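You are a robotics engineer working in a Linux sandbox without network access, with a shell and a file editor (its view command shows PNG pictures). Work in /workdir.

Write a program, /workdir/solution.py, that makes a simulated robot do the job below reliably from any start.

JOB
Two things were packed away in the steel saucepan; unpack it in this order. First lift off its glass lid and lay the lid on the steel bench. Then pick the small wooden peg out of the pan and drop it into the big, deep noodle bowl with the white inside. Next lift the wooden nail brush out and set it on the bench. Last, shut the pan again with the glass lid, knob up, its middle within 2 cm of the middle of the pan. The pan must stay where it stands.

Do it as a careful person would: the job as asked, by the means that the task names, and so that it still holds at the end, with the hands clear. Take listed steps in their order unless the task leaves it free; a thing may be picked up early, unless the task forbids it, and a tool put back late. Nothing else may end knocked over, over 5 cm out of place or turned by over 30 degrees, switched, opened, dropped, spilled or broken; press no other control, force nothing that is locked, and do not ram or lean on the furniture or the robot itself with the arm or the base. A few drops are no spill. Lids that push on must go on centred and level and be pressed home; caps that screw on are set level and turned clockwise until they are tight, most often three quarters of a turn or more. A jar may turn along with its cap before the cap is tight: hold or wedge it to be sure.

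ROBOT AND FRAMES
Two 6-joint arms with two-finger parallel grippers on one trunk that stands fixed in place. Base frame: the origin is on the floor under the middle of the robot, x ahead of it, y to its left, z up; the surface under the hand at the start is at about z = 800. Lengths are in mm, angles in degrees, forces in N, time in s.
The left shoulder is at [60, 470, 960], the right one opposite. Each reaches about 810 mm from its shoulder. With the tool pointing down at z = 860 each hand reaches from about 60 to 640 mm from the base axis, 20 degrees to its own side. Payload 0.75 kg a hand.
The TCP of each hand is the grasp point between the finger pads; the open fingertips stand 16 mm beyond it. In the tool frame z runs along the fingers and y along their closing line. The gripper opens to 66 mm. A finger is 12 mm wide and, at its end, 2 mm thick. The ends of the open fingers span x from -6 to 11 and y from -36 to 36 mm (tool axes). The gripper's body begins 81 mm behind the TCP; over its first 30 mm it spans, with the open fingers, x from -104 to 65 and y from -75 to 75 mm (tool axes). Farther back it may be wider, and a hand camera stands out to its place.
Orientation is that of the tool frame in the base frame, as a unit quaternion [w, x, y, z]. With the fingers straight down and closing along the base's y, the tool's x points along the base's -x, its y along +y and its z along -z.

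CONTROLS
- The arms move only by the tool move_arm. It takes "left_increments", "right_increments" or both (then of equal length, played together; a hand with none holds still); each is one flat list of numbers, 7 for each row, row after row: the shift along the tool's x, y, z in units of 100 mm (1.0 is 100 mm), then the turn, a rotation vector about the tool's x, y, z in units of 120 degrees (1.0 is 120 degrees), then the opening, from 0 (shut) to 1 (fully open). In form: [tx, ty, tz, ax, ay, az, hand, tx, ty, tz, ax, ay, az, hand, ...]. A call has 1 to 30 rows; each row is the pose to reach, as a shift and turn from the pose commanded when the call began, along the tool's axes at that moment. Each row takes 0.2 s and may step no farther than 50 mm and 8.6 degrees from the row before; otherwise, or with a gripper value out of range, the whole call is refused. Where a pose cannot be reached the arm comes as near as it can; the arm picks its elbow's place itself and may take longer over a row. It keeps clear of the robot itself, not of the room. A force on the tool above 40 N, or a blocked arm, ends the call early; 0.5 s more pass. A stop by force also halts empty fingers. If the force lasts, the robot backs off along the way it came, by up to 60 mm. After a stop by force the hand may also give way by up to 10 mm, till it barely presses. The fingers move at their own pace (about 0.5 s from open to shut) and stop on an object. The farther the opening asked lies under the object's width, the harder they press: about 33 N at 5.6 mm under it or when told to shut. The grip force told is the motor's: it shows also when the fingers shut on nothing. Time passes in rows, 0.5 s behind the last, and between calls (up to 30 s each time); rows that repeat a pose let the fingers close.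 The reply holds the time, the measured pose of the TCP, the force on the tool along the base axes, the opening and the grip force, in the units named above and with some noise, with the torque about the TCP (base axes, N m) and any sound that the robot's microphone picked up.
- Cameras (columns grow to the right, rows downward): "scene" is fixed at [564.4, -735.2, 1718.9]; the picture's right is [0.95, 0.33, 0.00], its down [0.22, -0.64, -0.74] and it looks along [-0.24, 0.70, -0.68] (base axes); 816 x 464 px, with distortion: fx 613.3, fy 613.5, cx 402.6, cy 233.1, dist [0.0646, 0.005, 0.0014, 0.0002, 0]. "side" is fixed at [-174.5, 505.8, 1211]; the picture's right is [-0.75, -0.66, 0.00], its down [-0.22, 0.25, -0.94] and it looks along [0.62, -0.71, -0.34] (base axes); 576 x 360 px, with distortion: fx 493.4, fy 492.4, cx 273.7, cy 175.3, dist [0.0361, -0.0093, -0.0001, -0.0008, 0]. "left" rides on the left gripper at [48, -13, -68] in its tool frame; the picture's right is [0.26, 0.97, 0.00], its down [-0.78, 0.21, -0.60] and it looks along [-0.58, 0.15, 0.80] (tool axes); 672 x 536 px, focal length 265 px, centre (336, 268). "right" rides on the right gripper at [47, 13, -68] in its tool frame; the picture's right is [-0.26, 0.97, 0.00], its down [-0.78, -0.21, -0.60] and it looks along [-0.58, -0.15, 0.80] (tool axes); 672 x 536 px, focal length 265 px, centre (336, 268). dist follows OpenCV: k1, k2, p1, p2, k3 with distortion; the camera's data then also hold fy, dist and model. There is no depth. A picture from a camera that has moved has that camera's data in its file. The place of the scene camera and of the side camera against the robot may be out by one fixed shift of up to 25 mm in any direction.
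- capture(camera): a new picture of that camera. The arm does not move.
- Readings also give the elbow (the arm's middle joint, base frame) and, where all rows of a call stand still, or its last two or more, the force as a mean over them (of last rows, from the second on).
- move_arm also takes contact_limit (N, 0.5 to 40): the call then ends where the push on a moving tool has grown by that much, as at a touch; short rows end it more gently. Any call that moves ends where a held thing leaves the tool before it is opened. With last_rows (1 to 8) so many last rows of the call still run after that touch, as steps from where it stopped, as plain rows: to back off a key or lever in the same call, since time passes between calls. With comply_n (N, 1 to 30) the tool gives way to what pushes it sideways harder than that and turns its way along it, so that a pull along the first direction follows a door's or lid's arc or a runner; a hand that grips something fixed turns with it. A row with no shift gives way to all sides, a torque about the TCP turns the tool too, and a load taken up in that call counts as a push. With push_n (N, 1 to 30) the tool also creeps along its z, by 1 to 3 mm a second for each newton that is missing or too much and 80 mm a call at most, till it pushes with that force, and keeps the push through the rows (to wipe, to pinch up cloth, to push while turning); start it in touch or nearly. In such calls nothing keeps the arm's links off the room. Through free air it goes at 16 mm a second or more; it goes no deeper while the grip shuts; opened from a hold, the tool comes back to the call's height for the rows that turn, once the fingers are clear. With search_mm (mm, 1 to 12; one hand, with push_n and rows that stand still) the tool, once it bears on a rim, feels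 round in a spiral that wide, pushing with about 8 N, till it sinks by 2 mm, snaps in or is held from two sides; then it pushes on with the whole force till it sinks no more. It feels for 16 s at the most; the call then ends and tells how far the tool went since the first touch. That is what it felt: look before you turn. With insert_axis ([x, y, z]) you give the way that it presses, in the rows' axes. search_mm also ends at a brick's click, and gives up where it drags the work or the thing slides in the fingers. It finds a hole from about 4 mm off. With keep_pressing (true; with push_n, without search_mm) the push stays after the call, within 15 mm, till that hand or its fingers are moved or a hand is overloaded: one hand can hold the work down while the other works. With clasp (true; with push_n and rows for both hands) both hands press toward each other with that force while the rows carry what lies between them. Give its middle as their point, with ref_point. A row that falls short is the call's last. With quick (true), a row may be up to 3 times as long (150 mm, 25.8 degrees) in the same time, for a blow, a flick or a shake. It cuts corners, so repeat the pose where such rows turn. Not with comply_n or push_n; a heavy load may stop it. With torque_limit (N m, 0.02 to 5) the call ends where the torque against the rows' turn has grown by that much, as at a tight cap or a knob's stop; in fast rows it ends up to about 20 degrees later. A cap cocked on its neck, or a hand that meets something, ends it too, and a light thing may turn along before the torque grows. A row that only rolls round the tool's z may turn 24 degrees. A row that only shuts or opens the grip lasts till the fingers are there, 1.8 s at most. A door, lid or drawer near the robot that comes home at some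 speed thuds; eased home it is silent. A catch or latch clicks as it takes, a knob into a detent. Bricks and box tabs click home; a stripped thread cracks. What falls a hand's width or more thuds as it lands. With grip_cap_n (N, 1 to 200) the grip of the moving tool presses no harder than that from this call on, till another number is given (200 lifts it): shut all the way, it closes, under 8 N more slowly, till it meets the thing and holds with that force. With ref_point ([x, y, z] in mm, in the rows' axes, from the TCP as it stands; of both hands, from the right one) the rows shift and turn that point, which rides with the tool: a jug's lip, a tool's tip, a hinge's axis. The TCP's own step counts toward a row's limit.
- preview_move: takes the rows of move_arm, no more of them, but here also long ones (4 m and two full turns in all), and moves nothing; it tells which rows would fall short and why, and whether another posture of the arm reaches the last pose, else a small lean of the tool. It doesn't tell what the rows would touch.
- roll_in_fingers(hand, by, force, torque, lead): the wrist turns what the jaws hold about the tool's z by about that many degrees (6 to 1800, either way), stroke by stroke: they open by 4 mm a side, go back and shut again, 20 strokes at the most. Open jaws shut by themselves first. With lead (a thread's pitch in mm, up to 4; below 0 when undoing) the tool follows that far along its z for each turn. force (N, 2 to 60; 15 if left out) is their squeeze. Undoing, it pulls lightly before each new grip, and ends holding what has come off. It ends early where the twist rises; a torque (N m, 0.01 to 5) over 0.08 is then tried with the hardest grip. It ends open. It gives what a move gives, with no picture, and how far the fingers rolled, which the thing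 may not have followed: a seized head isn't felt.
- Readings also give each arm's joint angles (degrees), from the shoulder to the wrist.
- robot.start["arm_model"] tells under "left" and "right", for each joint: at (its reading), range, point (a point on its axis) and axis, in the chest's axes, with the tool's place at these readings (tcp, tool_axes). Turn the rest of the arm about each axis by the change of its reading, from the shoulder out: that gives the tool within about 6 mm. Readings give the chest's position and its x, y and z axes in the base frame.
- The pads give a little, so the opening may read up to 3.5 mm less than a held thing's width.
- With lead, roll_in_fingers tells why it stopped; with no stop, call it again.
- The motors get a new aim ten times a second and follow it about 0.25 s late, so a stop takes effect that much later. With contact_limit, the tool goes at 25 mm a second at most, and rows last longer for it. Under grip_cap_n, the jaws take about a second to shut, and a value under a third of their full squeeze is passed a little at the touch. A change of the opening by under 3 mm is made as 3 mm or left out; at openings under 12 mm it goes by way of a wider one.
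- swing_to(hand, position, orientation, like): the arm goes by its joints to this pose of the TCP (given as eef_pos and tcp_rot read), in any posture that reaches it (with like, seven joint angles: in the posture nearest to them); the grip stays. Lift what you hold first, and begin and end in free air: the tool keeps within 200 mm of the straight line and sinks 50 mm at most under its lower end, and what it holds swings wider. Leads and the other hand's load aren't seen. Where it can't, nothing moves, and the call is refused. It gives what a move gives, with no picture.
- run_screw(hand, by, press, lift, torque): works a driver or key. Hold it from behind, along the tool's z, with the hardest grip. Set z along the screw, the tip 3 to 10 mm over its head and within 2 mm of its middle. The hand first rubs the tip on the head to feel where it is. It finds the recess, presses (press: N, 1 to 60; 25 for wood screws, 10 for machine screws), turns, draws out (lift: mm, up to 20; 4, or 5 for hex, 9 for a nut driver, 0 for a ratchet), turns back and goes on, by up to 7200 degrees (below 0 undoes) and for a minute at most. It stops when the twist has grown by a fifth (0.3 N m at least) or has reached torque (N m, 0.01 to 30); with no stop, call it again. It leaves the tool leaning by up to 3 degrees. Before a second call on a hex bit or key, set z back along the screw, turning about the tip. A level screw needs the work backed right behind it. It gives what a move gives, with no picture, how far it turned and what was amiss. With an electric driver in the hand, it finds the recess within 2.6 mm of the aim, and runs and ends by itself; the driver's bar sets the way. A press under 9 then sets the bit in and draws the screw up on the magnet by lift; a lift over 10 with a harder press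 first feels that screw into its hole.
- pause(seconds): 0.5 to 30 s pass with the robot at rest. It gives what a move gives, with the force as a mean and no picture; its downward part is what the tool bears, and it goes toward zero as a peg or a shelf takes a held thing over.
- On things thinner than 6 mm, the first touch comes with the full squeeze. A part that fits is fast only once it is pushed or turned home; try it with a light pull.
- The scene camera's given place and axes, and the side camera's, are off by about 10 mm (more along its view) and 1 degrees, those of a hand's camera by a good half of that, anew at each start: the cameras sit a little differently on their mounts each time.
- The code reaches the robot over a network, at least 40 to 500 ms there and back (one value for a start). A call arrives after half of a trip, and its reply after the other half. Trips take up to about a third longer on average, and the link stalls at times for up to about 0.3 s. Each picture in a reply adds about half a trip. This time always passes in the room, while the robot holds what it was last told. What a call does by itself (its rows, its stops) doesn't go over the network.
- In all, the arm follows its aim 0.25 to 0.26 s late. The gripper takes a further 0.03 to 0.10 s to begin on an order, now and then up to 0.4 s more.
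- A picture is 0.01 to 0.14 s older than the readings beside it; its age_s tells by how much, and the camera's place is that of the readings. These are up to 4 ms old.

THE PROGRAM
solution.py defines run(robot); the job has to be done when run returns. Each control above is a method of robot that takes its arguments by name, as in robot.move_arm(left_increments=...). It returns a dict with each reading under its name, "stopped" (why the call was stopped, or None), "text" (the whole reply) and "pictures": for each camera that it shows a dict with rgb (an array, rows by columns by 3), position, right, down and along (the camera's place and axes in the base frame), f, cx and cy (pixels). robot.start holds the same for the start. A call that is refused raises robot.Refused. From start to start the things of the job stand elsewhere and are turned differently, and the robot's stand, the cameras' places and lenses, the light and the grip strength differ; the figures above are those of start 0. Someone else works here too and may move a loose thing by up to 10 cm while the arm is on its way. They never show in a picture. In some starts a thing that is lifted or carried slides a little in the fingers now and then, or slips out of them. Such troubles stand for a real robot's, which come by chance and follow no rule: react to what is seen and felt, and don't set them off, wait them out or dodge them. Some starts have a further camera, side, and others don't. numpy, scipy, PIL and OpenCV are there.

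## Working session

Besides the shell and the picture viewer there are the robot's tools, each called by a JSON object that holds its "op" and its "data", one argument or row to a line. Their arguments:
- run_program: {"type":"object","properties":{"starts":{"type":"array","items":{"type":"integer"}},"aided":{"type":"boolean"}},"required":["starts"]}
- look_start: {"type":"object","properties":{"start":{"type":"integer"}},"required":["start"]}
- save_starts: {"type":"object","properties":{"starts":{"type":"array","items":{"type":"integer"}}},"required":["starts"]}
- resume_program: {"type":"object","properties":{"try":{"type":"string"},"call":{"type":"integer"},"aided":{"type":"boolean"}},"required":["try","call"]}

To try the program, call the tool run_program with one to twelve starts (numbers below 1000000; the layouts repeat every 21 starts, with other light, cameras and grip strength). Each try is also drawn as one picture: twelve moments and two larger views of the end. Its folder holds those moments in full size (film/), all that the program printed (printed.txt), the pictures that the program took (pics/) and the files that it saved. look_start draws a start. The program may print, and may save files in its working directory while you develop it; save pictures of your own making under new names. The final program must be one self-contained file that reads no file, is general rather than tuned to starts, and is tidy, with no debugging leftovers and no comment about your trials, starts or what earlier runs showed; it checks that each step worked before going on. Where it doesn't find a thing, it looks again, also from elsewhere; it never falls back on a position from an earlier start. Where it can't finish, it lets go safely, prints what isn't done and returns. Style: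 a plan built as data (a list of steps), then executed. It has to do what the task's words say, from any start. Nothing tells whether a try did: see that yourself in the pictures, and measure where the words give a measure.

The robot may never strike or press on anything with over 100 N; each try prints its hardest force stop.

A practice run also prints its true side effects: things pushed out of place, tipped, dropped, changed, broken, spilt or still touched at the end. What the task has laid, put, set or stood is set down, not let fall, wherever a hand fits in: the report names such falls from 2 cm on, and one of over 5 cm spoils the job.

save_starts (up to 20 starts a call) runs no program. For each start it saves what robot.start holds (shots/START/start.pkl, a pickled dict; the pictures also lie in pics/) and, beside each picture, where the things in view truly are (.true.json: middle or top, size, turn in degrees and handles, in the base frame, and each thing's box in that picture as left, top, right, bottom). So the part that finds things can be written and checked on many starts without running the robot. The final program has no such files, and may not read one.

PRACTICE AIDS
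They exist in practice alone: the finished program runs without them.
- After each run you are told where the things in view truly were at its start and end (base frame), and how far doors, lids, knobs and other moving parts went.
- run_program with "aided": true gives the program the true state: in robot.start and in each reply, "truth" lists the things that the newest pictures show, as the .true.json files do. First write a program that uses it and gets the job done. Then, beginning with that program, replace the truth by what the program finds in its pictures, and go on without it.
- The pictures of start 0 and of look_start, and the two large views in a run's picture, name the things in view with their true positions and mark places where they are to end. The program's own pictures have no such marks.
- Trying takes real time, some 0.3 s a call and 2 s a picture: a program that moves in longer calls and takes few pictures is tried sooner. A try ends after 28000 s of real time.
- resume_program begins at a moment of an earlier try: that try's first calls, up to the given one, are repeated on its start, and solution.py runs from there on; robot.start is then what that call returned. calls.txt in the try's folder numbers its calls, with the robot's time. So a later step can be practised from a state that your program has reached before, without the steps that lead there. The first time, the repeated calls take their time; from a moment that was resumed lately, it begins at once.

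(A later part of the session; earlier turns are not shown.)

```bash
cd /workdir && cat build.sh && cat src/10_geometry.py src/20_pictures.py src/30_round.py src/40_wood.py
```

```text
#!/bin/bash
# build.sh final | dev [hook]
cd /workdir; cat src/*.py > dev/sol.py
if [ "$1" = final ]; then cp dev/sol.py solution.py; else cat dev/sol.py dev/tail.py $2 > solution.py; fi
python3 -c "import ast;ast.parse(open('solution.py').read())"
"""Unpack the saucepan: lid to the bench, peg into the bowl, brush to the bench, lid back on.

Lengths are in mm and angles in degrees, in the base frame unless said otherwise.
"""
from collections import namedtuple
from itertools import product

import cv2
import numpy as np
from scipy.ndimage import map_coordinates, maximum_filter
from scipy.spatial.transform import Rotation

BENCH_Z = 800.0
UP = np.array([0.0, 0.0, 1.0])


# ---------------------------------------------------------------- geometry

def norm(vector):
    return float(np.linalg.norm(vector))


def unit(vectors):
    return vectors / (np.linalg.norm(vectors, axis=-1, keepdims=True) + 1e-9)


def apart(a, b):
    """Distance between two points as seen from above."""
    return norm(np.subtract(a[:2], b[:2]))


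def at_height(point, z):
    return np.array([point[0], point[1], z], float)


def turn(vector):
    return Rotation.from_rotvec(vector, degrees=True).as_matrix()


def turn_vector(matrix):
    return Rotation.from_matrix(matrix).as_rotvec(degrees=True)


def angle_between(a, b):
    return float(np.degrees(np.arctan2(norm(np.cross(a, b)), np.dot(a, b))))


def turn_between(a, b):
    """The shortest turn that takes direction a to direction b."""
    return turn(unit(np.cross(a, b)) * angle_between(a, b))


def heading(vector):
    return float(np.degrees(np.arctan2(vector[1], vector[0])))


def direction(yaw):
    return np.array([np.cos(np.radians(yaw)), np.sin(np.radians(yaw)), 0.0])


def wrap(angle):
    return (angle + 180) % 360 - 180


# ---------------------------------------------------------------- pictures

# Where a thing was seen, which way it points, and how well the picture fits it (0 to 1).
Sighting = namedtuple("Sighting", "centre axis quality")


def sample(image, pixels):
    return map_coordinates(image, [pixels[..., 1], pixels[..., 0]], order=1, mode="nearest")


def curve_normals(curve):
    tangent = unit(np.gradient(curve, axis=0))
    return np.c_[tangent[:, 1], -tangent[:, 0]]


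class View:
    """A hand camera's picture with the camera's place and its right, down and along axes."""

    def __init__(self, picture, eye, axes):
        self.eye, self.axes = eye, axes
        self.focal = picture["f"]
        self.centre = np.array([picture["cx"], picture["cy"]]) - 0.5
        self.rgb = cv2.GaussianBlur(np.asarray(picture["rgb"], np.float32), (0, 0), 0.8)
        self.light = np.log(self.rgb.mean(axis=2) + 20)
        self.warmth = np.log((self.rgb[..., 0] + 20) / (self.rgb[..., 2] + 20))
        self.clear = np.zeros_like(self.light)
        self.clear[3:-3, 3:-3] = 1

    def project(self, points):
        local = (points - self.eye) @ self.axes.T
        return local[..., :2] / np.maximum(local[..., 2:], 1.0) * self.focal + self.centre

    def hide(self, polygon):
        """Leave out of account what lies behind a polygon in space."""
        corners = [np.clip(self.project(polygon), -9999, 9999).astype(np.int32)]
        cv2.fillPoly(self.clear, corners, 0)
        cv2.polylines(self.clear, corners, True, 0, 7)

    def shows(self, points):
        return sample(self.clear, self.project(points)) > 0.5


class TopView:
    """A square of a level plane around a point, resampled from a view."""

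    def __init__(self, view, middle, reach, cell):
        steps = np.arange(-round(reach / cell), round(reach / cell) + 1) * cell
        x, y = np.meshgrid(steps, steps)
        self.points = middle + np.dstack([x, y, np.zeros_like(x)])
        self.pixels = np.clip(view.project(self.points), -9, 9999).astype(np.float32)
        self.clear = self.of(view.clear) > 0.99

    def of(self, image):
        return cv2.remap(image, self.pixels, None, cv2.INTER_LINEAR, borderMode=cv2.BORDER_REPLICATE)


def nearest_edges(view, pixels, normals, signs, reach):
    """Offsets along the normals to the likeliest edges, and where there is one.

    A sign of 1 asks for an edge that brightens along the normal, -1 darkens, 0 either.
    """
    steps = np.arange(-reach - 1.5, reach + 1.51, 0.5)
    profile = sample(view.light, pixels[:, None] + steps[:, None] * normals[:, None])
    slope = (profile[:, 4:] - profile[:, :-4]) / 2
    slope = np.where(signs[:, None] == 0, abs(slope), slope * signs[:, None])
    before, here, after, steps = slope[:, :-2], slope[:, 1:-1], slope[:, 2:], steps[3:-3]
    merit = (here >= before) * (here > after) * (here > 0.02) * np.minimum(here, 0.06 + 0.1 * here)
    merit *= np.exp(-0.5 * (steps / reach) ** 2)
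    best = np.arange(len(pixels)), merit.argmax(axis=1)
    bend = np.minimum(before[best] - 2 * here[best] + after[best], -1e-9)
    found = (merit[best] > 0) & (sample(view.clear, pixels) > 0.5)
    return np.where(found, steps[best[1]] + (before[best] - after[best]) / bend / 4, 0.0), found


def fit_outline(view, outline, signs, values, spread, reaches):
    """Tune values till the pixel curves outline(values) lie on the picture's edges.

    The values are expected within spread of zero. Also tells which curve points met an edge.
    """
    values, spread = np.array(values, float), np.asarray(spread, float)
    for reach in reaches:
        curves = outline(values)
        pixels = np.vstack(curves)
        normals = np.vstack([curve_normals(curve) for curve in curves])
        offsets, found = nearest_edges(view, pixels, normals, np.repeat(signs, [len(c) for c in curves]), reach)
        effect = np.stack([((np.vstack(outline(values + step)) - pixels) * normals).sum(axis=1) / 0.05
                           for step in 0.05 * np.eye(len(values))], axis=1)
        misses = offsets
        for _ in range(5):
            weighted = effect.T * found / (1 + (misses / max(0.7, reach / 3)) ** 2)
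            change = np.linalg.solve(weighted @ effect + np.diag(4 / spread ** 2),
                                     weighted @ offsets - 4 * values / spread ** 2)
            misses = offsets - effect @ change
        values += change
    return values, found & (abs(misses) < 1.5)


# ---------------------------------------------------------------- round things

# A ring of a round thing: its radius, its height over the first ring, the rounding of its
# edge, and 1 where it is darker than what surrounds it.
Ring = namedtuple("Ring", "radius height rounding sign")

LID_RINGS = (Ring(14.0, 0.0, 6.1, 1), Ring(89.3, -42.0, 0.0, 0), Ring(81.3, -38.8, 0.0, 0))
PAN_RINGS = (Ring(82.3, 0.0, 0.0, 0), Ring(87.3, 87.2, 1.5, 0))
BOWL_RINGS = (Ring(92.0, 0.0, 1.5, 0),)

SPOKES = np.array([direction(yaw) for yaw in range(0, 360, 5)])


def ring_outline(ring, centre, axis, eye):
    """Points of a ring's outline as seen from the eye."""
    spokes = SPOKES @ turn_between(UP, axis).T
    core = centre + ring.height * axis + ring.radius * spokes
    along = np.roll(spokes, -len(spokes) // 4, axis=0)
    return (core + ring.rounding * unit(np.cross(along, eye - core)))[::-1]


def ring_candidates(view, ring, near, reach, count):
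    """The likeliest centres of a level ring within reach of a point, at about its height."""
    radius = ring.radius + ring.rounding
    cell = max(1.0, (view.eye[2] - near[2]) / 160)
    top = TopView(view, near, reach + 1.2 * radius, cell)
    down, right = np.gradient(cv2.GaussianBlur(top.of(view.light), (0, 0), 0.7))
    slope = right + 1j * down
    order, full = (1, 0.15) if ring.sign else (2, 0.04)
    field = np.exp(1j * order * np.angle(slope)) * np.minimum(abs(slope) / full, 1) * top.clear
    span = np.arange(-int(1.2 * radius / cell) - 2, int(1.2 * radius / cell) + 3)
    spot = span + 1j * span[:, None]
    votes = []
    for scale in (0.94, 0.97, 1.0, 1.03, 1.06):
        band = np.exp(-0.5 * ((abs(spot) - scale * radius / cell) / 1.2) ** 2)
        kernel = np.exp(1j * order * np.angle(spot)) * band / band.sum()
        votes.append(sum(cv2.filter2D(part(field).copy(), -1, part(kernel).copy(), borderType=cv2.BORDER_CONSTANT)
                         for part in (np.real, np.imag)))
    votes = np.max(votes, axis=0) * (np.linalg.norm(top.points - near, axis=2) <= reach)
    peaks = (votes == maximum_filter(votes, int(12 / cell) | 1)) & (votes > 0.1)
    return top.points[peaks][np.argsort(-votes[peaks])[:count]]


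def fit_round(view, rings, centre, axis=UP, leans=(5,)):
    """Fit a round thing whose first ring is near the centre; the axis may be off by the leans."""
    def outline(values, parts=rings):
        pose = centre + values[:3], turn([*values[3:], 0]) @ axis
        return [view.project(ring_outline(ring, *pose, view.eye)) for ring in parts]

    signs = [ring.sign for ring in rings]
    first, _ = fit_outline(view, lambda values: outline(values, rings[:1]), signs[:1], np.zeros(5),
                           (20, 20, 6, 2, 2), (12, 8, 5, 3))
    tilts = [np.zeros(3)] + [lean * direction(yaw) for lean in leans for yaw in range(0, 360, 300 // lean)]
    spread = (20, 20, 8) + 2 * (max(leans, default=4),)
    fits = []
    for tilt in tilts:
        values, met = fit_outline(view, outline, signs, [*first[:3], *tilt[:2]], spread, (7, 5, 3, 2))
        shown = sample(view.clear, np.array(outline(values))).sum(axis=1)
        shares = met.reshape(len(rings), -1).sum(axis=1) / np.maximum(shown, 0.4 * len(SPOKES))
        fits.append(Sighting(centre + values[:3], turn([*values[3:], 0]) @ axis, (shares.mean() + shares.min()) / 2))
    return max(fits, key=lambda fit: fit.quality)


def find_round(view, rings, near, reach, axis=UP, leans=(5,)):
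    """Fits of a round thing within reach of a point, the best first."""
    fits = [fit_round(view, rings, centre, axis, leans) for centre in ring_candidates(view, rings[0], near, reach, 3)]
    return sorted(fits, key=lambda fit: -fit.quality)


def is_white_inside(view, bowl):
    inside = np.vstack([bowl.centre + radius * SPOKES for radius in (40, 55, 70, 82)])
    light = sample(view.light, view.project(inside[view.shows(inside)]))
    return len(light) > 60 and np.percentile(light, 25) > np.log(165)


# ---------------------------------------------------------------- wooden things and free bench

Bar = namedtuple("Bar", "length width height")

PEG = Bar(72.0, 14.0, 10.0)
BRUSH = Bar(95.0, 36.0, 34.0)


def bar_scores(warmth, clear, length, width):
    """How well a bar along the rows, warmer in colour than all around it, fits at each cell."""
    def mean(image, along, across):
        return cv2.blur(image, (int(along) | 1, int(across) | 1))

    def contrast(inner, outer, seen, shift, axis):
        return np.tanh((inner - np.roll(outer, shift, axis)) / 0.2) * seen * np.roll(seen, shift, axis)

    inner, beside, gap = mean(warmth, 3, width - 1), mean(warmth, 3, 3), round(width / 2 + 3.5)
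    sides = np.minimum(*(contrast(inner, beside, clear, way * gap, 0) for way in (1, -1)))
    beyond = mean(np.maximum(sides, 0), length / 4, 1)
    gap = round(0.7 * length)
    return mean(sides, length, 1) - 0.4 * (np.roll(beyond, gap, 1) + np.roll(beyond, -gap, 1))


def find_bar(view, bar, near, reach):
    """The best fit of a wooden bar whose top is within reach of a point, at about its height.

    Its axis points to its more solid end: for the peg, its jaws.
    """
    top = TopView(view, near, reach + bar.length, 1.0)
    warmth, clear = top.of(view.warmth), top.clear.astype(np.float32)
    allowed = np.linalg.norm(top.points - near, axis=2) <= reach
    middle = (len(warmth) - 1) / 2

    def fit(yaw):
        warp = cv2.getRotationMatrix2D((middle, middle), yaw, 1.0)
        scores = allowed * bar_scores(*(cv2.warpAffine(image, warp, image.shape) for image in (warmth, clear)),
                                      bar.length, bar.width)
        row, column = np.unravel_index(scores.argmax(), scores.shape)
        centre = near + (column - middle) * direction(yaw) + (row - middle) * direction(yaw + 90)
        return Sighting(centre, direction(yaw), float(scores.max()))

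    rough = max(map(fit, range(0, 180, 6)), key=lambda found: found.quality)
    best = max(map(fit, heading(rough.axis) + np.arange(-4, 5)), key=lambda found: found.quality)
    half = np.outer(np.linspace(0.15, 0.4, 12) * bar.length, best.axis)
    ahead, behind = (sample(view.warmth, view.project(best.centre + way * half)).mean() for way in (1, -1))
    return best if ahead > behind else best._replace(axis=-best.axis)


def bench_room(view, middle, reach):
    """Points of the bench around the middle, and the radius of bare bench about each."""
    cell = 2.0
    top = TopView(view, at_height(middle, BENCH_Z), reach, cell)
    edges = np.zeros(view.light.shape, np.uint8)
    for channel, gain in ((view.light, 1000), (view.warmth, 1500)):
        smooth = cv2.GaussianBlur(channel, (0, 0), 1.0)
        down, right = np.gradient(gain * (smooth - cv2.GaussianBlur(channel, (0, 0), 6.0)))
        edges |= cv2.Canny(right.astype(np.int16), down.astype(np.int16), 18, 40, L2gradient=True)
    _, labels, stats, _ = cv2.connectedComponentsWithStats(edges)
    long_enough = stats[:, 2:4].max(axis=1) > 20 * view.focal / (view.eye[2] - BENCH_Z)
    edges = cv2.dilate(edges * long_enough[labels], np.ones((7, 7)))
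    bare = ((top.of(edges) == 0) & top.clear).astype(np.uint8)
    count, labels, stats, _ = cv2.connectedComponentsWithStats(cv2.morphologyEx(bare, cv2.MORPH_OPEN, np.ones((13, 13))))
    if count > 1:
        bare = (labels == 1 + stats[1:, cv2.CC_STAT_AREA].argmax()).astype(np.uint8)
    return top.points, cell * cv2.distanceTransform(np.pad(bare, 1), cv2.DIST_L2, 5)[1:-1, 1:-1]
```

```bash
cd /workdir && cat src/50_arm.py dev/tail.py
```

```text
# ---------------------------------------------------------------- arms

class Setback(Exception):
    """An attempt went wrong in a way that another attempt may mend."""


class Unfinished(Exception):
    """A step cannot be done."""


FULL_GAP = 66.0
TIP = np.array([2.5, 0.0, 16.0])  # between the fingertips, in the tool frame
WRIST = np.array([0.0, 0.0, -200.0])
WRIST_REACH = 550.0  # farther from the shoulder, joint friction reads as a large force
DOWN = np.diag([-1.0, 1.0, -1.0])
JOINTS = [0, 1, 3, 4, 5, 6]
JOINT_LAG = np.radians([0.05, 0.65, 0.45, 0.1, 0.25, 0.15])  # by which friction holds a joint back


def hand_rotation(yaw, pointing=-UP):
    """The tool turned by yaw from closing along y, then leant till it points the given way."""
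    return turn_between(-UP, pointing) @ turn([0, 0, yaw]) @ DOWN


def hand_yaw(rotation):
    return heading(-turn_between(rotation[:, 2], -UP) @ rotation[:, 0])


def on_fingers(points, gap):
    """Points given from one finger's inner face, placed on each of the fingers in the tool frame."""
    return [(np.array(points, float) + [0, gap / 2, 0]) * [1, side, 1] for side in (-1, 1)]


def finger_edges(gap):
    """The edges of the fingers that stand out against the background in the hand's camera."""
    ends = [[[13.8, 14.5, -14], [7.3, 2.5, 16]], [[7.3, 0, 16], [-2.3, 0, 16]], [[-2.3, 0, 16], [-16, 3.7, -24]]]
    return [np.linspace(*edge, count)[1:-1] for finger in on_fingers(ends, gap)
            for edge, count in zip(finger, (26, 11, 26))]


def finger_shadows(gap):
    return on_fingers([[16, 19, -25], [7.3, 2.5, 16], [7.3, 0, 16], [-2.3, 0, 16],
                       [-26, 6, -54], [10, 50, -60], [22, 40, -40]], gap)


def hand_hull(gap):
    """Points on the outside of the fingers, the gripper's body, its bracket and its camera."""
    fingers = on_fingers([[7, 3, 16], [-3, 3, 16], [14, 15, -14], [-13, 15, -14], [-13, 0, -14], [21, 26, -45],
                          [-23, 26, -45], [22, 28, -62], [-25, 28, -62], [22, 28, -78], [-25, 28, -78]], gap)
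    body = on_fingers([[30, 75, -81], [0, 75, -81], [-30, 75, -81], [-70, 25, -85], [-104, 25, -95],
                       [56, 22, -64], [65, 22, -81]], 0)
    return np.vstack(fingers + body)


class Arm:
    """One arm with its gripper and camera."""

    def __init__(self, robot, side):
        self.robot, self.side = robot, side
        start, model = robot.start, robot.start["arm_model"][side]
        chest = np.array(start["chest position"])
        self.pivots = np.array(model["point"])[JOINTS] + chest
        self.hinges = unit(np.array(model["axis"])[JOINTS])
        self.home = np.array(model["tcp"]) + chest, Rotation.from_matrix(np.transpose(model["tool_axes"])).as_matrix()
        self.shoulder = self.pivots[1]
        self.outward = np.sign(self.shoulder[1])
        self.joints, self.lag = np.zeros(6), np.zeros(6)
        self.read(start)
        self.gap_asked = min(self.gap, FULL_GAP)
        self.holding = False
        mirror = np.diag([1.0, self.outward, 1.0])
        axes = [[0.2562, 0.9666, 0.0], [-0.7757, 0.2054, -0.5968], [-0.5769, 0.153, 0.8024]]
        self.stated_mount = (mirror @ [47.6, -12.7, -68.0],
                             np.diag([self.outward, 1.0, 1.0]) @ Rotation.from_matrix(axes).as_matrix() @ mirror)
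        self.mount, self.mount_quality = self.stated_mount, 0.0
        if side in start["pictures"]:
            self.calibrate(start["pictures"][side])

    # Kinematics, with the joint angles counted from those at the start.

    def pose_at(self, joints):
        rotation, shift, hinges, pivots = np.eye(3), np.zeros(3), [], []
        for hinge, pivot, bend in zip(self.hinges, self.pivots, turn(self.hinges * np.degrees(joints)[:, None])):
            hinges.append(rotation @ hinge)
            pivots.append(rotation @ pivot + shift)
            rotation, shift = rotation @ bend, shift + rotation @ (pivot - bend @ pivot)
        position = rotation @ self.home[0] + shift
        jacobian = np.hstack([np.cross(hinges, position - np.array(pivots)), hinges]).T
        return position, rotation @ self.home[1], jacobian

    def joints_for(self, position, rotation, joints):
        for _ in range(6):
            here, turned, jacobian = self.pose_at(joints)
            miss = np.r_[position - here, np.radians(turn_vector(rotation @ turned.T))]
            joints = joints + np.clip(np.linalg.lstsq(jacobian, miss, rcond=None)[0], -0.2, 0.2)
        return joints

    def bearing(self, point):
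        return heading(point - self.shoulder)

    def overreach(self, positions, rotations):
        return np.linalg.norm(positions + rotations @ WRIST - self.shoulder, axis=-1) - WRIST_REACH

    # Moving.

    def read(self, reply):
        self.position = np.array(reply[f"{self.side}_eef_pos"], float)
        self.rotation = Rotation.from_quat(np.roll(reply[f"{self.side}_tcp_rot"], -1)).as_matrix()
        self.force = np.array(reply[f"{self.side}_ft_force"], float)
        self.gap = reply[f"{self.side}_finger_gap"]
        self.joints = self.joints_for(self.position, self.rotation, self.joints)

    def aim(self):
        """The pose that the arm is being told to hold."""
        return self.pose_at(self.joints + self.lag)[:2]

    def play(self, aims):
        """Command a list of poses, one for each row."""
        position, rotation = self.aim()
        for first in range(0, len(aims), 30):
            rows = [[*(rotation.T @ (there - position) / 100), *(turn_vector(rotation.T @ turned) / 120),
                     self.gap_asked / FULL_GAP] for there, turned in aims[first:first + 30]]
            reply = self.robot.move_arm(**{f"{self.side}_increments": np.ravel(rows).tolist()})
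            position, rotation = aims[first:first + 30][-1]
            self.read(reply)
            self.lag = self.joints_for(position, rotation, self.joints) - self.joints
            if reply["stopped"] or any("out of reach" in name for name in reply):
                self.lag = np.zeros(6)
            if reply["stopped"]:
                raise Setback(reply["stopped"])

    def move(self, position, rotation=None, speed=200.0):
        """Go in a straight line, leading each joint by what friction will hold it back."""
        rotation = self.rotation if rotation is None else rotation
        yaws = [self.bearing(place) + wrap(hand_yaw(turned) - self.bearing(place))
                for place, turned in ((self.position, self.rotation), (position, rotation))]
        swing = abs(yaws[1] - yaws[0]) + angle_between(self.rotation[:, 2], rotation[:, 2])
        count = int(np.ceil(1.25 * max(norm(position - self.position) / (0.2 * speed), swing / 6.5, 0.1)))
        joints, lag, run, aims = self.joints, self.lag, np.zeros(6), []
        for time in np.arange(1, count + 1) / count:
            share = time * (0.5 + 1.5 * time - time ** 2)
            pointing = unit(self.rotation[:, 2] * (1 - share) + rotation[:, 2] * share)
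            step = self.joints_for(self.position + share * (position - self.position),
                                   hand_rotation(yaws[0] + share * (yaws[1] - yaws[0]), pointing), joints) - joints
            way = np.sign(step)
            needed = way * np.clip(way * lag, JOINT_LAG, JOINT_LAG + 0.012)
            lag = lag + np.clip((needed - lag) * np.minimum(abs(step) / 0.003, 1), -0.025, 0.025)
            run = np.where(run * step > 0, run + step, step)
            joints = joints + step
            aims.append(self.pose_at(joints + lag)[:2])
        self.play(aims + aims[-1:])
        sliding = np.sign(run) * (run + self.joints - joints) > 0.004
        self.lag = np.where(sliding, np.sign(run) * JOINT_LAG, self.lag)

    def settle(self, position, rotation=None, speed=200.0, within=2.0):
        """Move, and correct till the readings agree."""
        rotation = self.rotation if rotation is None else rotation
        for _ in range(4):
            self.move(position, rotation, speed)
            if norm(position - self.position) <= within:
                break

    def nudge(self, shift):
        position, rotation = self.aim()
        self.play([(position + shift, rotation)] * 2)

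    def touch_down(self, travel):
        """Sink in short steps till the hand stalls on something, then ease off. Tells whether it did."""
        step = 2.5
        heights, forces = [self.position[2]], [self.force[2]]
        while heights[0] - heights[-1] < travel and len(heights) * step < travel + 30:
            self.nudge(-step * UP)
            heights.append(self.position[2])
            forces.append(self.force[2])
            if len(heights) > 2:
                stall = 2 * step - (heights[-3] - heights[-1])
                if forces[-1] > 22 or (stall > 2.5 and forces[-1] > max(10, forces[-3] + 4)):
                    self.nudge(max(stall, step) * UP)
                    return True
        return False

    def set_gap(self, gap):
        self.gap_asked = min(gap, FULL_GAP)
        self.play([self.aim()] * 3)

    # Seeing.

    def calibrate(self, picture):
        """Find how the camera sits on the hand from where the open fingers show in its picture."""
        if self.gap < FULL_GAP - 2 or self.mount_quality > 0.95:
            return
        eye, axes = self.stated_mount
        view, edges, signs = View(picture, eye, axes), finger_edges(self.gap), np.repeat([1, -1], 3)
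        outward = np.vstack([3 * sign * curve_normals(view.project(edge)) for edge, sign in zip(edges, signs)])
        shifts = np.array(list(product(np.arange(-18, 18.1, 1.5), repeat=3)))
        pixels = view.project(np.vstack(edges) - shifts[:, None])
        contrast = np.clip(sample(view.light, pixels + outward) - sample(view.light, pixels - outward), -0.4, 0.4)

        def outline(values):
            return [view.project(eye + (edge - eye - values[:3]) @ turn(values[3:]).T) for edge in edges]

        values, met = fit_outline(view, outline, signs, [*shifts[contrast.mean(axis=1).argmax()], 0, 0, 0],
                                  (30, 30, 30, 1.5, 1.5, 1.5), (8, 5, 3, 2))
        if met.mean() > max(self.mount_quality, 0.6):
            self.mount, self.mount_quality = (eye + values[:3], axes @ turn(values[3:])), met.mean()

    def look(self):
        picture = self.robot.capture(camera=self.side)["pictures"][self.side]
        self.calibrate(picture)
        stated = Rotation.from_matrix([picture["right"], picture["down"], picture["along"]]).as_matrix()
        rotation = stated.T @ self.stated_mount[1]
        position = picture["position"] - rotation @ self.stated_mount[0]
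        view = View(picture, position + rotation @ self.mount[0], self.mount[1] @ rotation.T)
        for shadow in finger_shadows(self.gap):
            view.hide(position + shadow @ rotation.T)
        return view




# ======== development wrapper
import pickle, traceback, sys, io
np.set_printoptions(precision=2, suppress=True, linewidth=200)
_NAMES={'lid':'saucepan lid','pan':'saucepan','peg':'bag peg','brush':'nail brush','bowl':'noodle bowl'}
class _Spy:
    def __init__(s,r):
        s.r=r;s.start=r.start;s.Refused=r.Refused;s.log=[('start',{},r.start)];s.T={};s.t=r.start.get('time',0);s.spots=[];s.views=[];s.note(r.start)
    def note(s,r):
        for t in r.get('truth') or []: s.T[t['name']]=t
        s.t=r.get('time',s.t)
    def __getattr__(s,n):
        def f(**k):
            r=getattr(s.r,n)(**k);s.log.append((n,k,{a:b for a,b in r.items() if a!='pictures'}));s.note(r)
            for l in r['text'].split('\n'):
                if not l.startswith(('left_','right_','time','chest','taken','stops so','left joints','right joints')): print('   !!',s.t,l[:260])
            return r
        return f
def _true(T,name):
    t=T.get(_NAMES[name])
    if not t: return None
    if name=='lid': return np.array(t['handles'][0])+[0,0,1]
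    c=np.array(t['centre'])
    if name=='pan': return at_height(c-79.6*direction(t['yaw']),809)
    if name=='peg': return np.array(T["bag peg's sprung half"]['pivot'])+[0,0,3]-2*direction(t['yaw']+90)
    if name=='bowl': return at_height(c,885)
    return c+[0,0,15]
_run=run
def run(robot):
    spy=_Spy(robot);out=io.StringIO();so=sys.stdout;sys.stdout=out
    def wrapm(cls,n,after=None,before=None):
        f=getattr(cls,n)
        def g(*a,**k):
            if before: before(*a,**k)
            r=f(*a,**k)
            if after: after(r,*a,**k)
            return r
        setattr(cls,n,g)
    def vinit(r,v,pic,*a): v.raw=pic['rgb']
    wrapm(View,'__init__',vinit)
    def look(v,arm,*a):
        v.n=len(spy.views);spy.views.append(dict(png=cv2.imencode('.png',v.raw)[1],eye=v.eye,axes=v.axes,clear=np.packbits(v.clear>.5),side=arm.side,pos=arm.position,rot=arm.rotation,gap=arm.gap,holding=arm.holding,T=dict(spy.T),t=spy.t))
    wrapm(Arm,'look',look)
    def spot(r,job,v,name,near,reach,*a,**k):
        t=_true(spy.T,name);spy.spots.append((v.n,name,near,reach,r and tuple(r),{a:tuple(b) for a,b in job.seen.items()}))
        print('  %.0fs v%d spot'%(spy.t,v.n),name,'eye',v.eye.round(),*(['NONE true',t] if r is None else [r.centre.round(1),r.axis,'q%.2f'%r.quality,'' if t is None else 'err %s'%(r.centre-t).round(1)]))
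    wrapm(Job,'spot',spot)
    wrapm(Arm,'move',lambda r,a,p,*x,**k:print('      mv',a.side[0],'%.0fs'%spy.t,np.round(p),'miss',(a.position-p).round(1),'yaw %.0f lean %.0f'%(hand_yaw(a.rotation),angle_between(a.rotation[:,2],-UP)),'F',a.force,'gap',a.gap))
    wrapm(Arm,'nudge',lambda r,a,s:print('      nd',s,a.position,'F',a.force,'gap',a.gap))
    wrapm(Arm,'touch_down',lambda r,a,*x,**k:print('  touch',r,a.position))
    wrapm(Arm,'set_gap',lambda r,a,g,*x,**k:print('  gap',g,'->',a.gap,a.position,'yaw %.0f lean %.0f'%(hand_yaw(a.rotation),angle_between(a.rotation[:,2],-UP)),'F',a.force))
    for n in('bench_spot','relay_spot','place_of'): wrapm(Job,n,lambda r,*a,n=n,**k:print('  v%d'%(len(spy.views)-1),n,r))
    wrapm(Job,'withdraw',lambda r,j:print('mounts',[((a.mount[0]-a.stated_mount[0]).round(1),round(float(a.mount_quality),2)) for a in j.arms]))
    if '_hook' in globals(): _hook(spy,wrapm)
    try: _run(spy)
    except Exception: print('CRASH',traceback.format_exc())
    finally:
        sys.stdout=so;open('trace.txt','w').write(out.getvalue())
        pickle.dump(dict(log=spy.log[1:],views=spy.views,spots=spy.spots),open('dev.pkl','wb'))
        print('\n'.join(l[:200] for l in out.getvalue().split('\n') if l.startswith(('CRASH','Trying','Stopped','Not done'))))
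```

```bash
cd /workdir && cat src/60_job.py; cat dev/common.py
```

```text
# ---------------------------------------------------------------- the job

PAN_FLOOR_Z = BENCH_Z + 9
PAN_DEPTH = 90.0
BOWL_RIM_Z = BENCH_Z + 85
KNOB_OVER_FOOT = 53.0
KNOB_OVER_PAN_FLOOR = 135.5
TRAVEL_Z = BENCH_Z + 190  # at this height an empty hand clears all that stands on the bench's front
DROP_REACH = 715.0
ATTEMPTS = 6

BARS = {"peg": PEG, "brush": BRUSH}

# The opening to come down with, how deep the fingertips go under the sighted point, the gaps
# that the thing leaves when held, how far its foot is under that point, and the room it needs.
Grip = namedtuple("Grip", "opening depth gaps foot room")
GRIPS = {"lid": Grip(FULL_GAP, 16.0, (30, 44), KNOB_OVER_FOOT, 105.0),
         "peg": Grip(32.0, 10.0, (5, 21), PEG.height, 48.0),
         "brush": Grip(54.0, 22.0, (24, 42), BRUSH.height, 68.0)}

# An upright cylinder that the hand must keep off; into a hollow one it may reach from above.
Obstacle = namedtuple("Obstacle", "top radius hollow")


def clearance(points, target, obstacle):
    """Distance of the points from an obstacle, below zero where they cut into it."""
    out = np.linalg.norm(points[..., :2] - obstacle.top[:2], axis=-1) - obstacle.radius
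    if obstacle.hollow and apart(target, obstacle.top) < obstacle.radius - 8:
        out = -8 - out
    over = points[..., 2] - obstacle.top[2]
    return np.hypot(np.maximum(out, 0), np.maximum(over, 0)) + np.minimum(np.maximum(out, over), 0)


class Job:
    """What has been seen of the things, and the actions that the plan is made of."""

    def __init__(self, robot):
        self.robot = robot
        self.arms = [Arm(robot, "left"), Arm(robot, "right")]
        self.seen = {}

    # Choosing arms and poses.

    def nearest_arm(self, point):
        return min(self.arms, key=lambda arm: apart(arm.shoulder, point))

    def other_arm(self, arm):
        return self.arms[1 - self.arms.index(arm)]

    def obstacles(self, but):
        found = []
        for name, (centre, axis, _) in self.seen.items():
            if name == but:
                continue
            if name == "pan":
                found.append(Obstacle(centre + PAN_DEPTH * axis, 89, True))
            elif name == "bowl":
                found.append(Obstacle(centre, 95, True))
            elif name == "lid":
                found += [Obstacle(centre + 6 * axis, 20, False), Obstacle(centre - 28 * axis, 90, False)]
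            elif name == "brush":
                found += [Obstacle(centre + along * axis, 17, False) for along in (-30, -15, 0, 15, 30)]
        return found

    def hand_pose(self, arm, name, tip, yaws, rise, slant=1.0):
        """The handiest tool pose with the fingertips at a point, and its cost.

        It keeps off the other things, leans little, and is in reach also when raised by rise.
        Slant weighs the cost of one fingertip standing higher than the other.
        """
        bearing = arm.bearing(tip)
        leans = np.array([lean * direction(bearing - 90 + way) for lean in range(0, 51, 4)
                          for way in (range(0, 360, 20) if 0 < lean < 30 else [0])])
        upright = np.array([hand_rotation(yaw) for yaw in yaws])
        rotations = turn(leans)[:, None] @ upright
        positions = tip - rotations @ TIP
        hull = positions[..., None, :] + hand_hull(GRIPS[name].opening) @ rotations.swapaxes(-1, -2)
        twist = abs(wrap(np.array(yaws) - bearing))
        cost = (np.linalg.norm(leans, axis=1)[:, None] / 10 + twist / 120 + np.maximum(twist - 150, 0)
                + slant * 8 * abs(rotations[..., 2, 1])
                + np.maximum(arm.overreach(positions + rise * UP, rotations), 0) / 2)
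        crowding = [np.maximum(10 - clearance(hull, tip, obstacle).min(axis=-1), 0) for obstacle in self.obstacles(name)]
        cost += np.max(crowding, axis=0, initial=0) ** 2 / 12
        best = np.unravel_index(cost.argmin(), cost.shape)
        return positions[best], rotations[best], cost[best]

    # Getting about.

    def rise(self, arm, height=TRAVEL_Z, speed=150.0):
        """Go straight up, and near the top draw in as far as the arm's reach demands."""
        if arm.position[2] < height - 8:
            above = at_height(arm.position, height)
            inward = 1.2 * max(arm.overreach(above, arm.rotation) - 10, 0) * direction(arm.bearing(above))
            if norm(inward) > 0 and arm.position[2] < BENCH_Z + 110:
                arm.move(at_height(above, BENCH_Z + 130), speed=speed)
            arm.settle(above - inward, speed=speed, within=8)

    def park(self, arm):
        rest = np.array([250.0, arm.shoulder[1], BENCH_Z + 290])
        if apart(arm.position, rest) > 30:
            self.rise(arm)
            arm.move(rest, DOWN)

    def look_at(self, arm, point, distance):
        """Take a picture with the tool aimed at a point from a distance, as upright as it reaches."""
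        self.park(self.other_arm(arm))
        for lean in range(0, 51, 3):
            rotation = turn(lean * direction(arm.bearing(point) - 90)) @ DOWN
            position = point - distance * rotation[:, 2]
            position[2] = max(position[2], TRAVEL_Z)
            if arm.overreach(position, rotation) <= 0:
                break
        self.rise(arm)
        if not arm.holding:
            arm.gap_asked = FULL_GAP
        if norm(position - arm.position) > 15 or norm(turn_vector(rotation @ arm.rotation.T)) > 6:
            arm.move(position, rotation)
        return arm.look()

    # Finding things.

    def floor_under(self, point):
        """The height of what a small thing at this place lies on."""
        pan, bowl = self.seen.get("pan"), self.seen.get("bowl")
        if pan and apart(point, pan.centre) < 84:
            return pan.centre[2] - np.dot(pan.axis[:2], (point - pan.centre)[:2])
        if bowl and apart(point, bowl.centre) < 60:
            return BENCH_Z + 15
        return BENCH_Z

    def spot(self, view, name, near, reach):
        """Look for a thing in a picture, within reach of a place. Notes and returns what is found."""
        if name == "lid":
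            fits = [fit for z in (PAN_FLOOR_Z + KNOB_OVER_PAN_FLOOR, BENCH_Z + KNOB_OVER_FOOT) if z < view.eye[2] - 70
                    for fit in find_round(view, LID_RINGS, at_height(near, z), reach)]
        elif name == "pan":
            fits = find_round(view, PAN_RINGS, at_height(near, PAN_FLOOR_Z), reach)
        elif name == "bowl":
            fits = [fit for fit in find_round(view, BOWL_RINGS, at_height(near, BOWL_RIM_Z), reach, leans=())
                    if is_white_inside(view, fit)]
        else:
            fits = [find_bar(view, BARS[name], at_height(near, self.floor_under(near) + BARS[name].height - 2), reach)]
        best = max(fits, key=lambda fit: fit.quality, default=None)
        if best is None or best.quality < (0.3 if name in BARS else 0.55):
            return None
        self.seen[name] = best
        return best

    def locate(self, name):
        """Find a thing: first where it was last seen, then all along the bench."""
        places = [np.array([x, y, BENCH_Z]) for x in (370, 460) for y in (150, -150, 380, -380, 0, 580, -580)]
        if name in self.seen:
            last = self.seen[name].centre
            places = [last] + sorted(places, key=lambda place: apart(place, last))
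        elif "pan" in self.seen:
            places.sort(key=lambda place: apart(place, self.seen["pan"].centre) < 120)
        for number, place in enumerate(places):
            close = number == 0 and name in self.seen
            view = self.look_at(self.nearest_arm(place), place, 170 if close else 320)
            if self.spot(view, name, place, 140 if close else 220):
                return self.seen[name]
        raise Unfinished(f"the {name} is nowhere to be seen")

    def free_spots(self, arm, middle, room):
        """Bare places on the bench around the middle, with the room to spare at each."""
        points, radii = bench_room(self.look_at(arm, at_height(middle, BENCH_Z), 330), middle, 330)
        points, radii = points[::5, ::5].reshape(-1, 3), radii[::5, ::5].ravel()
        for obstacle in self.obstacles(None):
            radii = np.minimum(radii, np.linalg.norm((points - obstacle.top)[:, :2], axis=1) - obstacle.radius)
        return points[radii >= room], radii[radii >= room] - room

    def bench_spot(self, arm, name):
        """A bare place for a thing near the pan, well within the arm's reach."""
        pan = self.seen["pan"].centre
        for ahead, aside in ((50, 280), (70, 400), (90, 200), (50, -150)):
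            points, spare = self.free_spots(arm, pan + [ahead, aside * arm.outward, 0], GRIPS[name].room)
            choices = [(apart(point, pan) - 4 * min(extra, 25), tuple(point)) for point, extra in zip(points, spare)
                       if apart(point, arm.shoulder) < 500 and point[0] > pan[0]]
            if choices:
                return np.array(min(choices)[1])
        raise Unfinished(f"the bench has no room for the {name}")

    def relay_spot(self, giver, taker):
        """A bare place where one arm can lay the peg down for the other, and its yaw there."""
        for ahead in (30, 90):
            points, spare = self.free_spots(taker, np.array([self.seen["pan"].centre[0] + ahead, 0, 0]), GRIPS["peg"].room)
            choices = []
            for point, extra in list(zip(points, spare))[::2]:
                if max(apart(point, arm.shoulder) for arm in self.arms) < 660:
                    yaw = taker.bearing(point)
                    cost = (self.hand_pose(giver, "peg", point, (yaw, yaw + 180), 110, slant=0.3)[2]
                            + self.hand_pose(taker, "peg", point, (yaw,), 110)[2])
                    choices.append((cost - min(extra, 25) / 6, tuple(point), yaw))
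            if choices:
                return np.array(min(choices)[1]), min(choices)[2]
        raise Unfinished("the bench has no room to pass the peg from hand to hand")

    def place_of(self, name):
        """Look for a thing and tell where it is: in or on the pan, in the bowl or on the bench."""
        thing, pan, bowl = self.locate(name), self.seen["pan"], self.seen["bowl"]
        if name == "lid":
            seat = pan.centre + KNOB_OVER_PAN_FLOOR * pan.axis
            if apart(thing.centre, seat) < 12 and abs(thing.centre[2] - seat[2]) < 8:
                return "pan"
            level = angle_between(thing.axis, UP) < 10
            return "bench" if level and thing.centre[2] < BENCH_Z + KNOB_OVER_FOOT + 12 else None
        if apart(thing.centre, pan.centre) < 84:
            return "pan"
        return "bowl" if apart(thing.centre, bowl.centre) < 60 else "bench"

    # Handling things.

    def grasp_pose(self, arm, name):
        thing = self.seen[name]
        tip = thing.centre - GRIPS[name].depth * UP
        if name == "lid":
            return self.hand_pose(arm, name, tip, (0, -45, 45, -90, 90), 60)[:2]
        if name == "peg":
            tip = tip + 5 * thing.axis
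        return self.hand_pose(arm, name, tip + 2 * UP, heading(thing.axis) + np.array([0, 180]), 110)[:2]

    def check_hold(self, arm, name):
        least, most = GRIPS[name].gaps
        if not least <= arm.gap <= most:
            raise Setback(f"the {name} is not in the fingers")

    def pick(self, arm, name):
        """Come down on a thing, looking again at each stage, and grip it."""
        grip = GRIPS[name]
        self.park(self.other_arm(arm))
        self.rise(arm)
        position, rotation = self.grasp_pose(arm, name)
        arm.gap_asked = grip.opening
        for height, reach in ((max(BENCH_Z + 150 - position[2], 85), 130), (grip.depth + 28, 40)):
            for _ in range(4):
                arm.settle(position + height * UP, rotation, within=3)
                view = arm.look()
                if name != "lid" and reach > 100 and apart(position, self.seen["pan"].centre) < 100:
                    self.spot(view, "pan", self.seen["pan"].centre, 40)
                if not self.spot(view, name, self.seen[name].centre, reach):
                    raise Setback(f"the {name} is no longer where it was")
                before, (position, rotation) = position, self.grasp_pose(arm, name)
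                if apart(before, position) < height / 8:
                    break
        arm.settle(position + (grip.depth + 10) * UP, rotation, speed=60, within=1.5)
        if name == "peg":
            arm.move(position + 7 * UP, rotation, speed=30)
            arm.touch_down(22)
        else:
            arm.settle(position, rotation, speed=50, within=2.5)
        arm.set_gap(0)
        self.check_hold(arm, name)
        arm.holding = True
        if name == "peg":
            arm.move(arm.position + 5 * UP - 6 * self.seen[name].axis, speed=30)

    def carry(self, arm, name, position, rotation):
        """Take the held thing over the pan's rim and on to above a place."""
        height = PAN_FLOOR_Z + PAN_DEPTH + 42 + max(GRIPS[name].foot - GRIPS[name].depth, 15)
        self.rise(arm, height, speed=100)
        self.check_hold(arm, name)
        arm.settle(at_height(position, height), rotation, speed=150, within=6)
        self.check_hold(arm, name)

    def let_go(self, arm, name):
        self.seen[name] = self.seen[name]._replace(centre=arm.position + arm.rotation @ TIP + GRIPS[name].depth * UP)
        arm.holding = False
        arm.set_gap(GRIPS[name].opening)
        self.rise(arm, max(TRAVEL_Z, arm.position[2] + 45))

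    def set_down(self, arm, name, position, rotation):
        """Lower the held thing till it rests at about the given tool pose, and let go."""
        arm.move(position + 14 * UP, rotation, speed=90)
        touched = arm.touch_down(35)
        self.check_hold(arm, name)
        if not touched:
            raise Setback(f"the {name} met nothing to rest on")
        self.let_go(arm, name)

    def put_on_bench(self, arm, name, spot=None, yaws=(0, -45, 45, -90, 90)):
        spot = self.bench_spot(arm, name) if spot is None else spot
        self.pick(arm, name)
        grip = GRIPS[name]
        position, rotation, _ = self.hand_pose(arm, name, spot + (grip.foot - grip.depth) * UP, yaws, 135, slant=0.3)
        self.carry(arm, name, position, rotation)
        self.set_down(arm, name, position, rotation)

    def drop_pose(self, arm, name):
        bowl = self.seen["bowl"].centre
        short = np.clip(apart(bowl, arm.shoulder) - 620, 0, 25) * direction(arm.bearing(bowl))
        poses = [self.hand_pose(arm, name, at_height(bowl - short, BOWL_RIM_Z + height), (arm.bearing(bowl),), 60 - height)
                 for height in (-25, -10, 5, 20)]
        return min(enumerate(poses), key=lambda pose: pose[1][2] + 0.3 * pose[0])[1][:2]

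    def put_in_bowl(self, arm, name):
        bowl, thing = self.seen["bowl"].centre, self.seen[name].centre
        taker = self.nearest_arm(bowl)
        if apart(thing, self.seen["pan"].centre) > 84 and apart(thing, taker.shoulder) < 680:
            arm = taker
        if apart(bowl, arm.shoulder) > DROP_REACH:
            spot, yaw = self.relay_spot(arm, taker)
            self.put_on_bench(arm, name, spot, (yaw, yaw + 180))
            return
        self.pick(arm, name)
        for _ in range(4):
            self.carry(arm, name, *self.drop_pose(arm, name))
            bowl = self.seen["bowl"].centre
            if not self.spot(arm.look(), "bowl", bowl, 130):
                raise Setback("the bowl is no longer where it was")
            if apart(bowl, self.seen["bowl"].centre) < 25:
                break
        arm.settle(*self.drop_pose(arm, name), speed=100, within=6)
        self.check_hold(arm, name)
        self.let_go(arm, name)
        self.seen[name] = self.seen[name]._replace(centre=at_height(self.seen["bowl"].centre, BENCH_Z + 60))

    def put_on_pan(self, arm, name):
        self.locate("pan")
        self.pick(arm, name)
        pan = self.seen["pan"]
        position, rotation, _ = self.hand_pose(arm, name, pan.centre + (KNOB_OVER_PAN_FLOOR - TIP[2]) * pan.axis, (0,), 60)
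        self.carry(arm, name, position, rotation)
        for _ in range(4):
            view = arm.look()
            lid = fit_round(view, LID_RINGS, arm.position + arm.rotation @ [TIP[0], 0, 0], -arm.rotation[:, 2])
            pan = self.spot(view, "pan", pan.centre, 40) or pan
            miss = pan.centre + PAN_DEPTH * pan.axis - (lid.centre - (KNOB_OVER_PAN_FLOOR - PAN_DEPTH) * lid.axis)
            print("held lid", arm.rotation.T @ (lid.centre - arm.position), lid.axis, lid.quality, "miss", miss)
            position = arm.position + miss
            if norm(miss[:2]) < 3:
                break
            arm.settle(position + 30 * UP, rotation, speed=60, within=1.5)
        self.set_down(arm, name, position, rotation)

    def recover(self, name):
        """After a setback, leave the hands empty and in free air."""
        for arm in self.arms:
            if arm.holding:
                arm.set_gap(0)
                if arm.gap > 4:
                    arm.touch_down(arm.position[2] - BENCH_Z)
                self.let_go(arm, name)
            elif arm.gap_asked == 0:
                arm.set_gap(GRIPS[name].opening)
            self.rise(arm)

    # The actions of the plan.

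    def survey(self):
        """Find the shut pan and the bowl."""
        lid = self.locate("lid")
        self.seen["pan"] = lid._replace(centre=lid.centre - KNOB_OVER_PAN_FLOOR * lid.axis)
        self.locate("bowl")

    def bring(self, name, goal):
        """Move a thing till it is seen at its goal."""
        put = {"bench": self.put_on_bench, "bowl": self.put_in_bowl, "pan": self.put_on_pan}[goal]
        for _ in range(ATTEMPTS):
            try:
                if self.place_of(name) == goal:
                    return
                put(self.nearest_arm(self.seen[name].centre), name)
            except Setback as setback:
                print(f"Trying again: {setback}")
                self.recover(name)
        if self.place_of(name) != goal:
            raise Unfinished(f"the {name} could not be brought to the {goal}")

    def withdraw(self):
        for arm in self.arms:
            self.park(arm)


Step = namedtuple("Step", "words action arguments")

PLAN = [
    Step("find the pan and the bowl", Job.survey, ()),
    Step("lay the lid on the bench", Job.bring, ("lid", "bench")),
    Step("drop the peg into the bowl", Job.bring, ("peg", "bowl")),
    Step("set the nail brush on the bench", Job.bring, ("brush", "bench")),
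    Step("shut the pan with the lid", Job.bring, ("lid", "pan")),
    Step("take the hands clear", Job.withdraw, ()),
]


def run(robot):
    job = Job(robot)
    for number, step in enumerate(PLAN):
        try:
            step.action(job, *step.arguments)
        except (Unfinished, Setback, robot.Refused) as trouble:
            print(f"Stopped: {trouble}")
            print("Not done: " + "; ".join(left.words for left in PLAN[number:]))
            job.withdraw()
            return
        print(f"Done: {step.words}")
import pickle, json, glob, numpy as np, cv2, os
def load(s):
    return pickle.load(open(f'/workdir/shots/{s}/start.pkl','rb'))
def truth(s):
    T={}
    for f in sorted(glob.glob(f'/workdir/shots/{s}/pics/*.true.json')):
        for t in json.load(open(f))['things']:
            T.setdefault(t['name'],t)
    return T
def save(name,rgb): cv2.imwrite(name,np.ascontiguousarray(rgb[...,::-1]))
def sheet(ims,cols,w=None):
    H=max(i.shape[0] for i in ims);W=max(i.shape[1] for i in ims)
    rows=(len(ims)+cols-1)//cols
    o=np.zeros((rows*H,cols*W,3),np.uint8)
    for k,i in enumerate(ims):
        o[k//cols*H:k//cols*H+i.shape[0],k%cols*W:k%cols*W+i.shape[1]]=i
    if w: o=cv2.resize(o,(w,int(o.shape[0]*w/o.shape[1])),interpolation=cv2.INTER_AREA)
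    return o
def loadrun(r):
    d=sorted(glob.glob(f'/workdir/runs/{r}*'))[0]
    return pickle.load(open(d+'/log.pkl','rb'))
def shots(log,cam=None):
    out=[];st={}
    for i,(n,k,r) in enumerate(log):
        st={**st,**{a:b for a,b in r.items() if a!='pictures'}}
        for c,p in r.get('pictures',{}).items():
            if cam in(None,c): out.append((i,c,p,dict(st)))
    return out
from scipy.spatial.transform import Rotation as Rot
def proj(p,X):
    R=np.array([p['right'],p['down'],p['along']]);c=(np.atleast_2d(X)-p['position'])@R.T
    x=c[:,:2]/c[:,2:]
    if 'dist' in p:
        k=p['dist'];r2=(x**2).sum(1,keepdims=True);x=x*(1+k[0]*r2+k[1]*r2**2)
    return x*[p['f'],p.get('fy',p['f'])]+[p['cx'],p['cy']]
def circ(c,r,tilt=0,n=90):
    a=np.linspace(0,2*np.pi,n);P=np.c_[np.cos(a),np.sin(a),0*a]*r
    return Rot.from_euler('y',-tilt,degrees=True).apply(P)+c
def poly(im,uv,col=(0,255,0),sc=1,closed=False):
    cv2.polylines(im,[np.round(np.clip((np.array(uv)+.5)*sc-.5,-9000,9000)*16).astype(np.int32)],closed,col,1,cv2.LINE_AA,4)
def qR(q): return Rot.from_quat([q[1],q[2],q[3],q[0]]).as_matrix()
```

```bash
cd /workdir && ./build.sh dev && ls runs
```

```text
003_start0
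004_start2
005_start3
```

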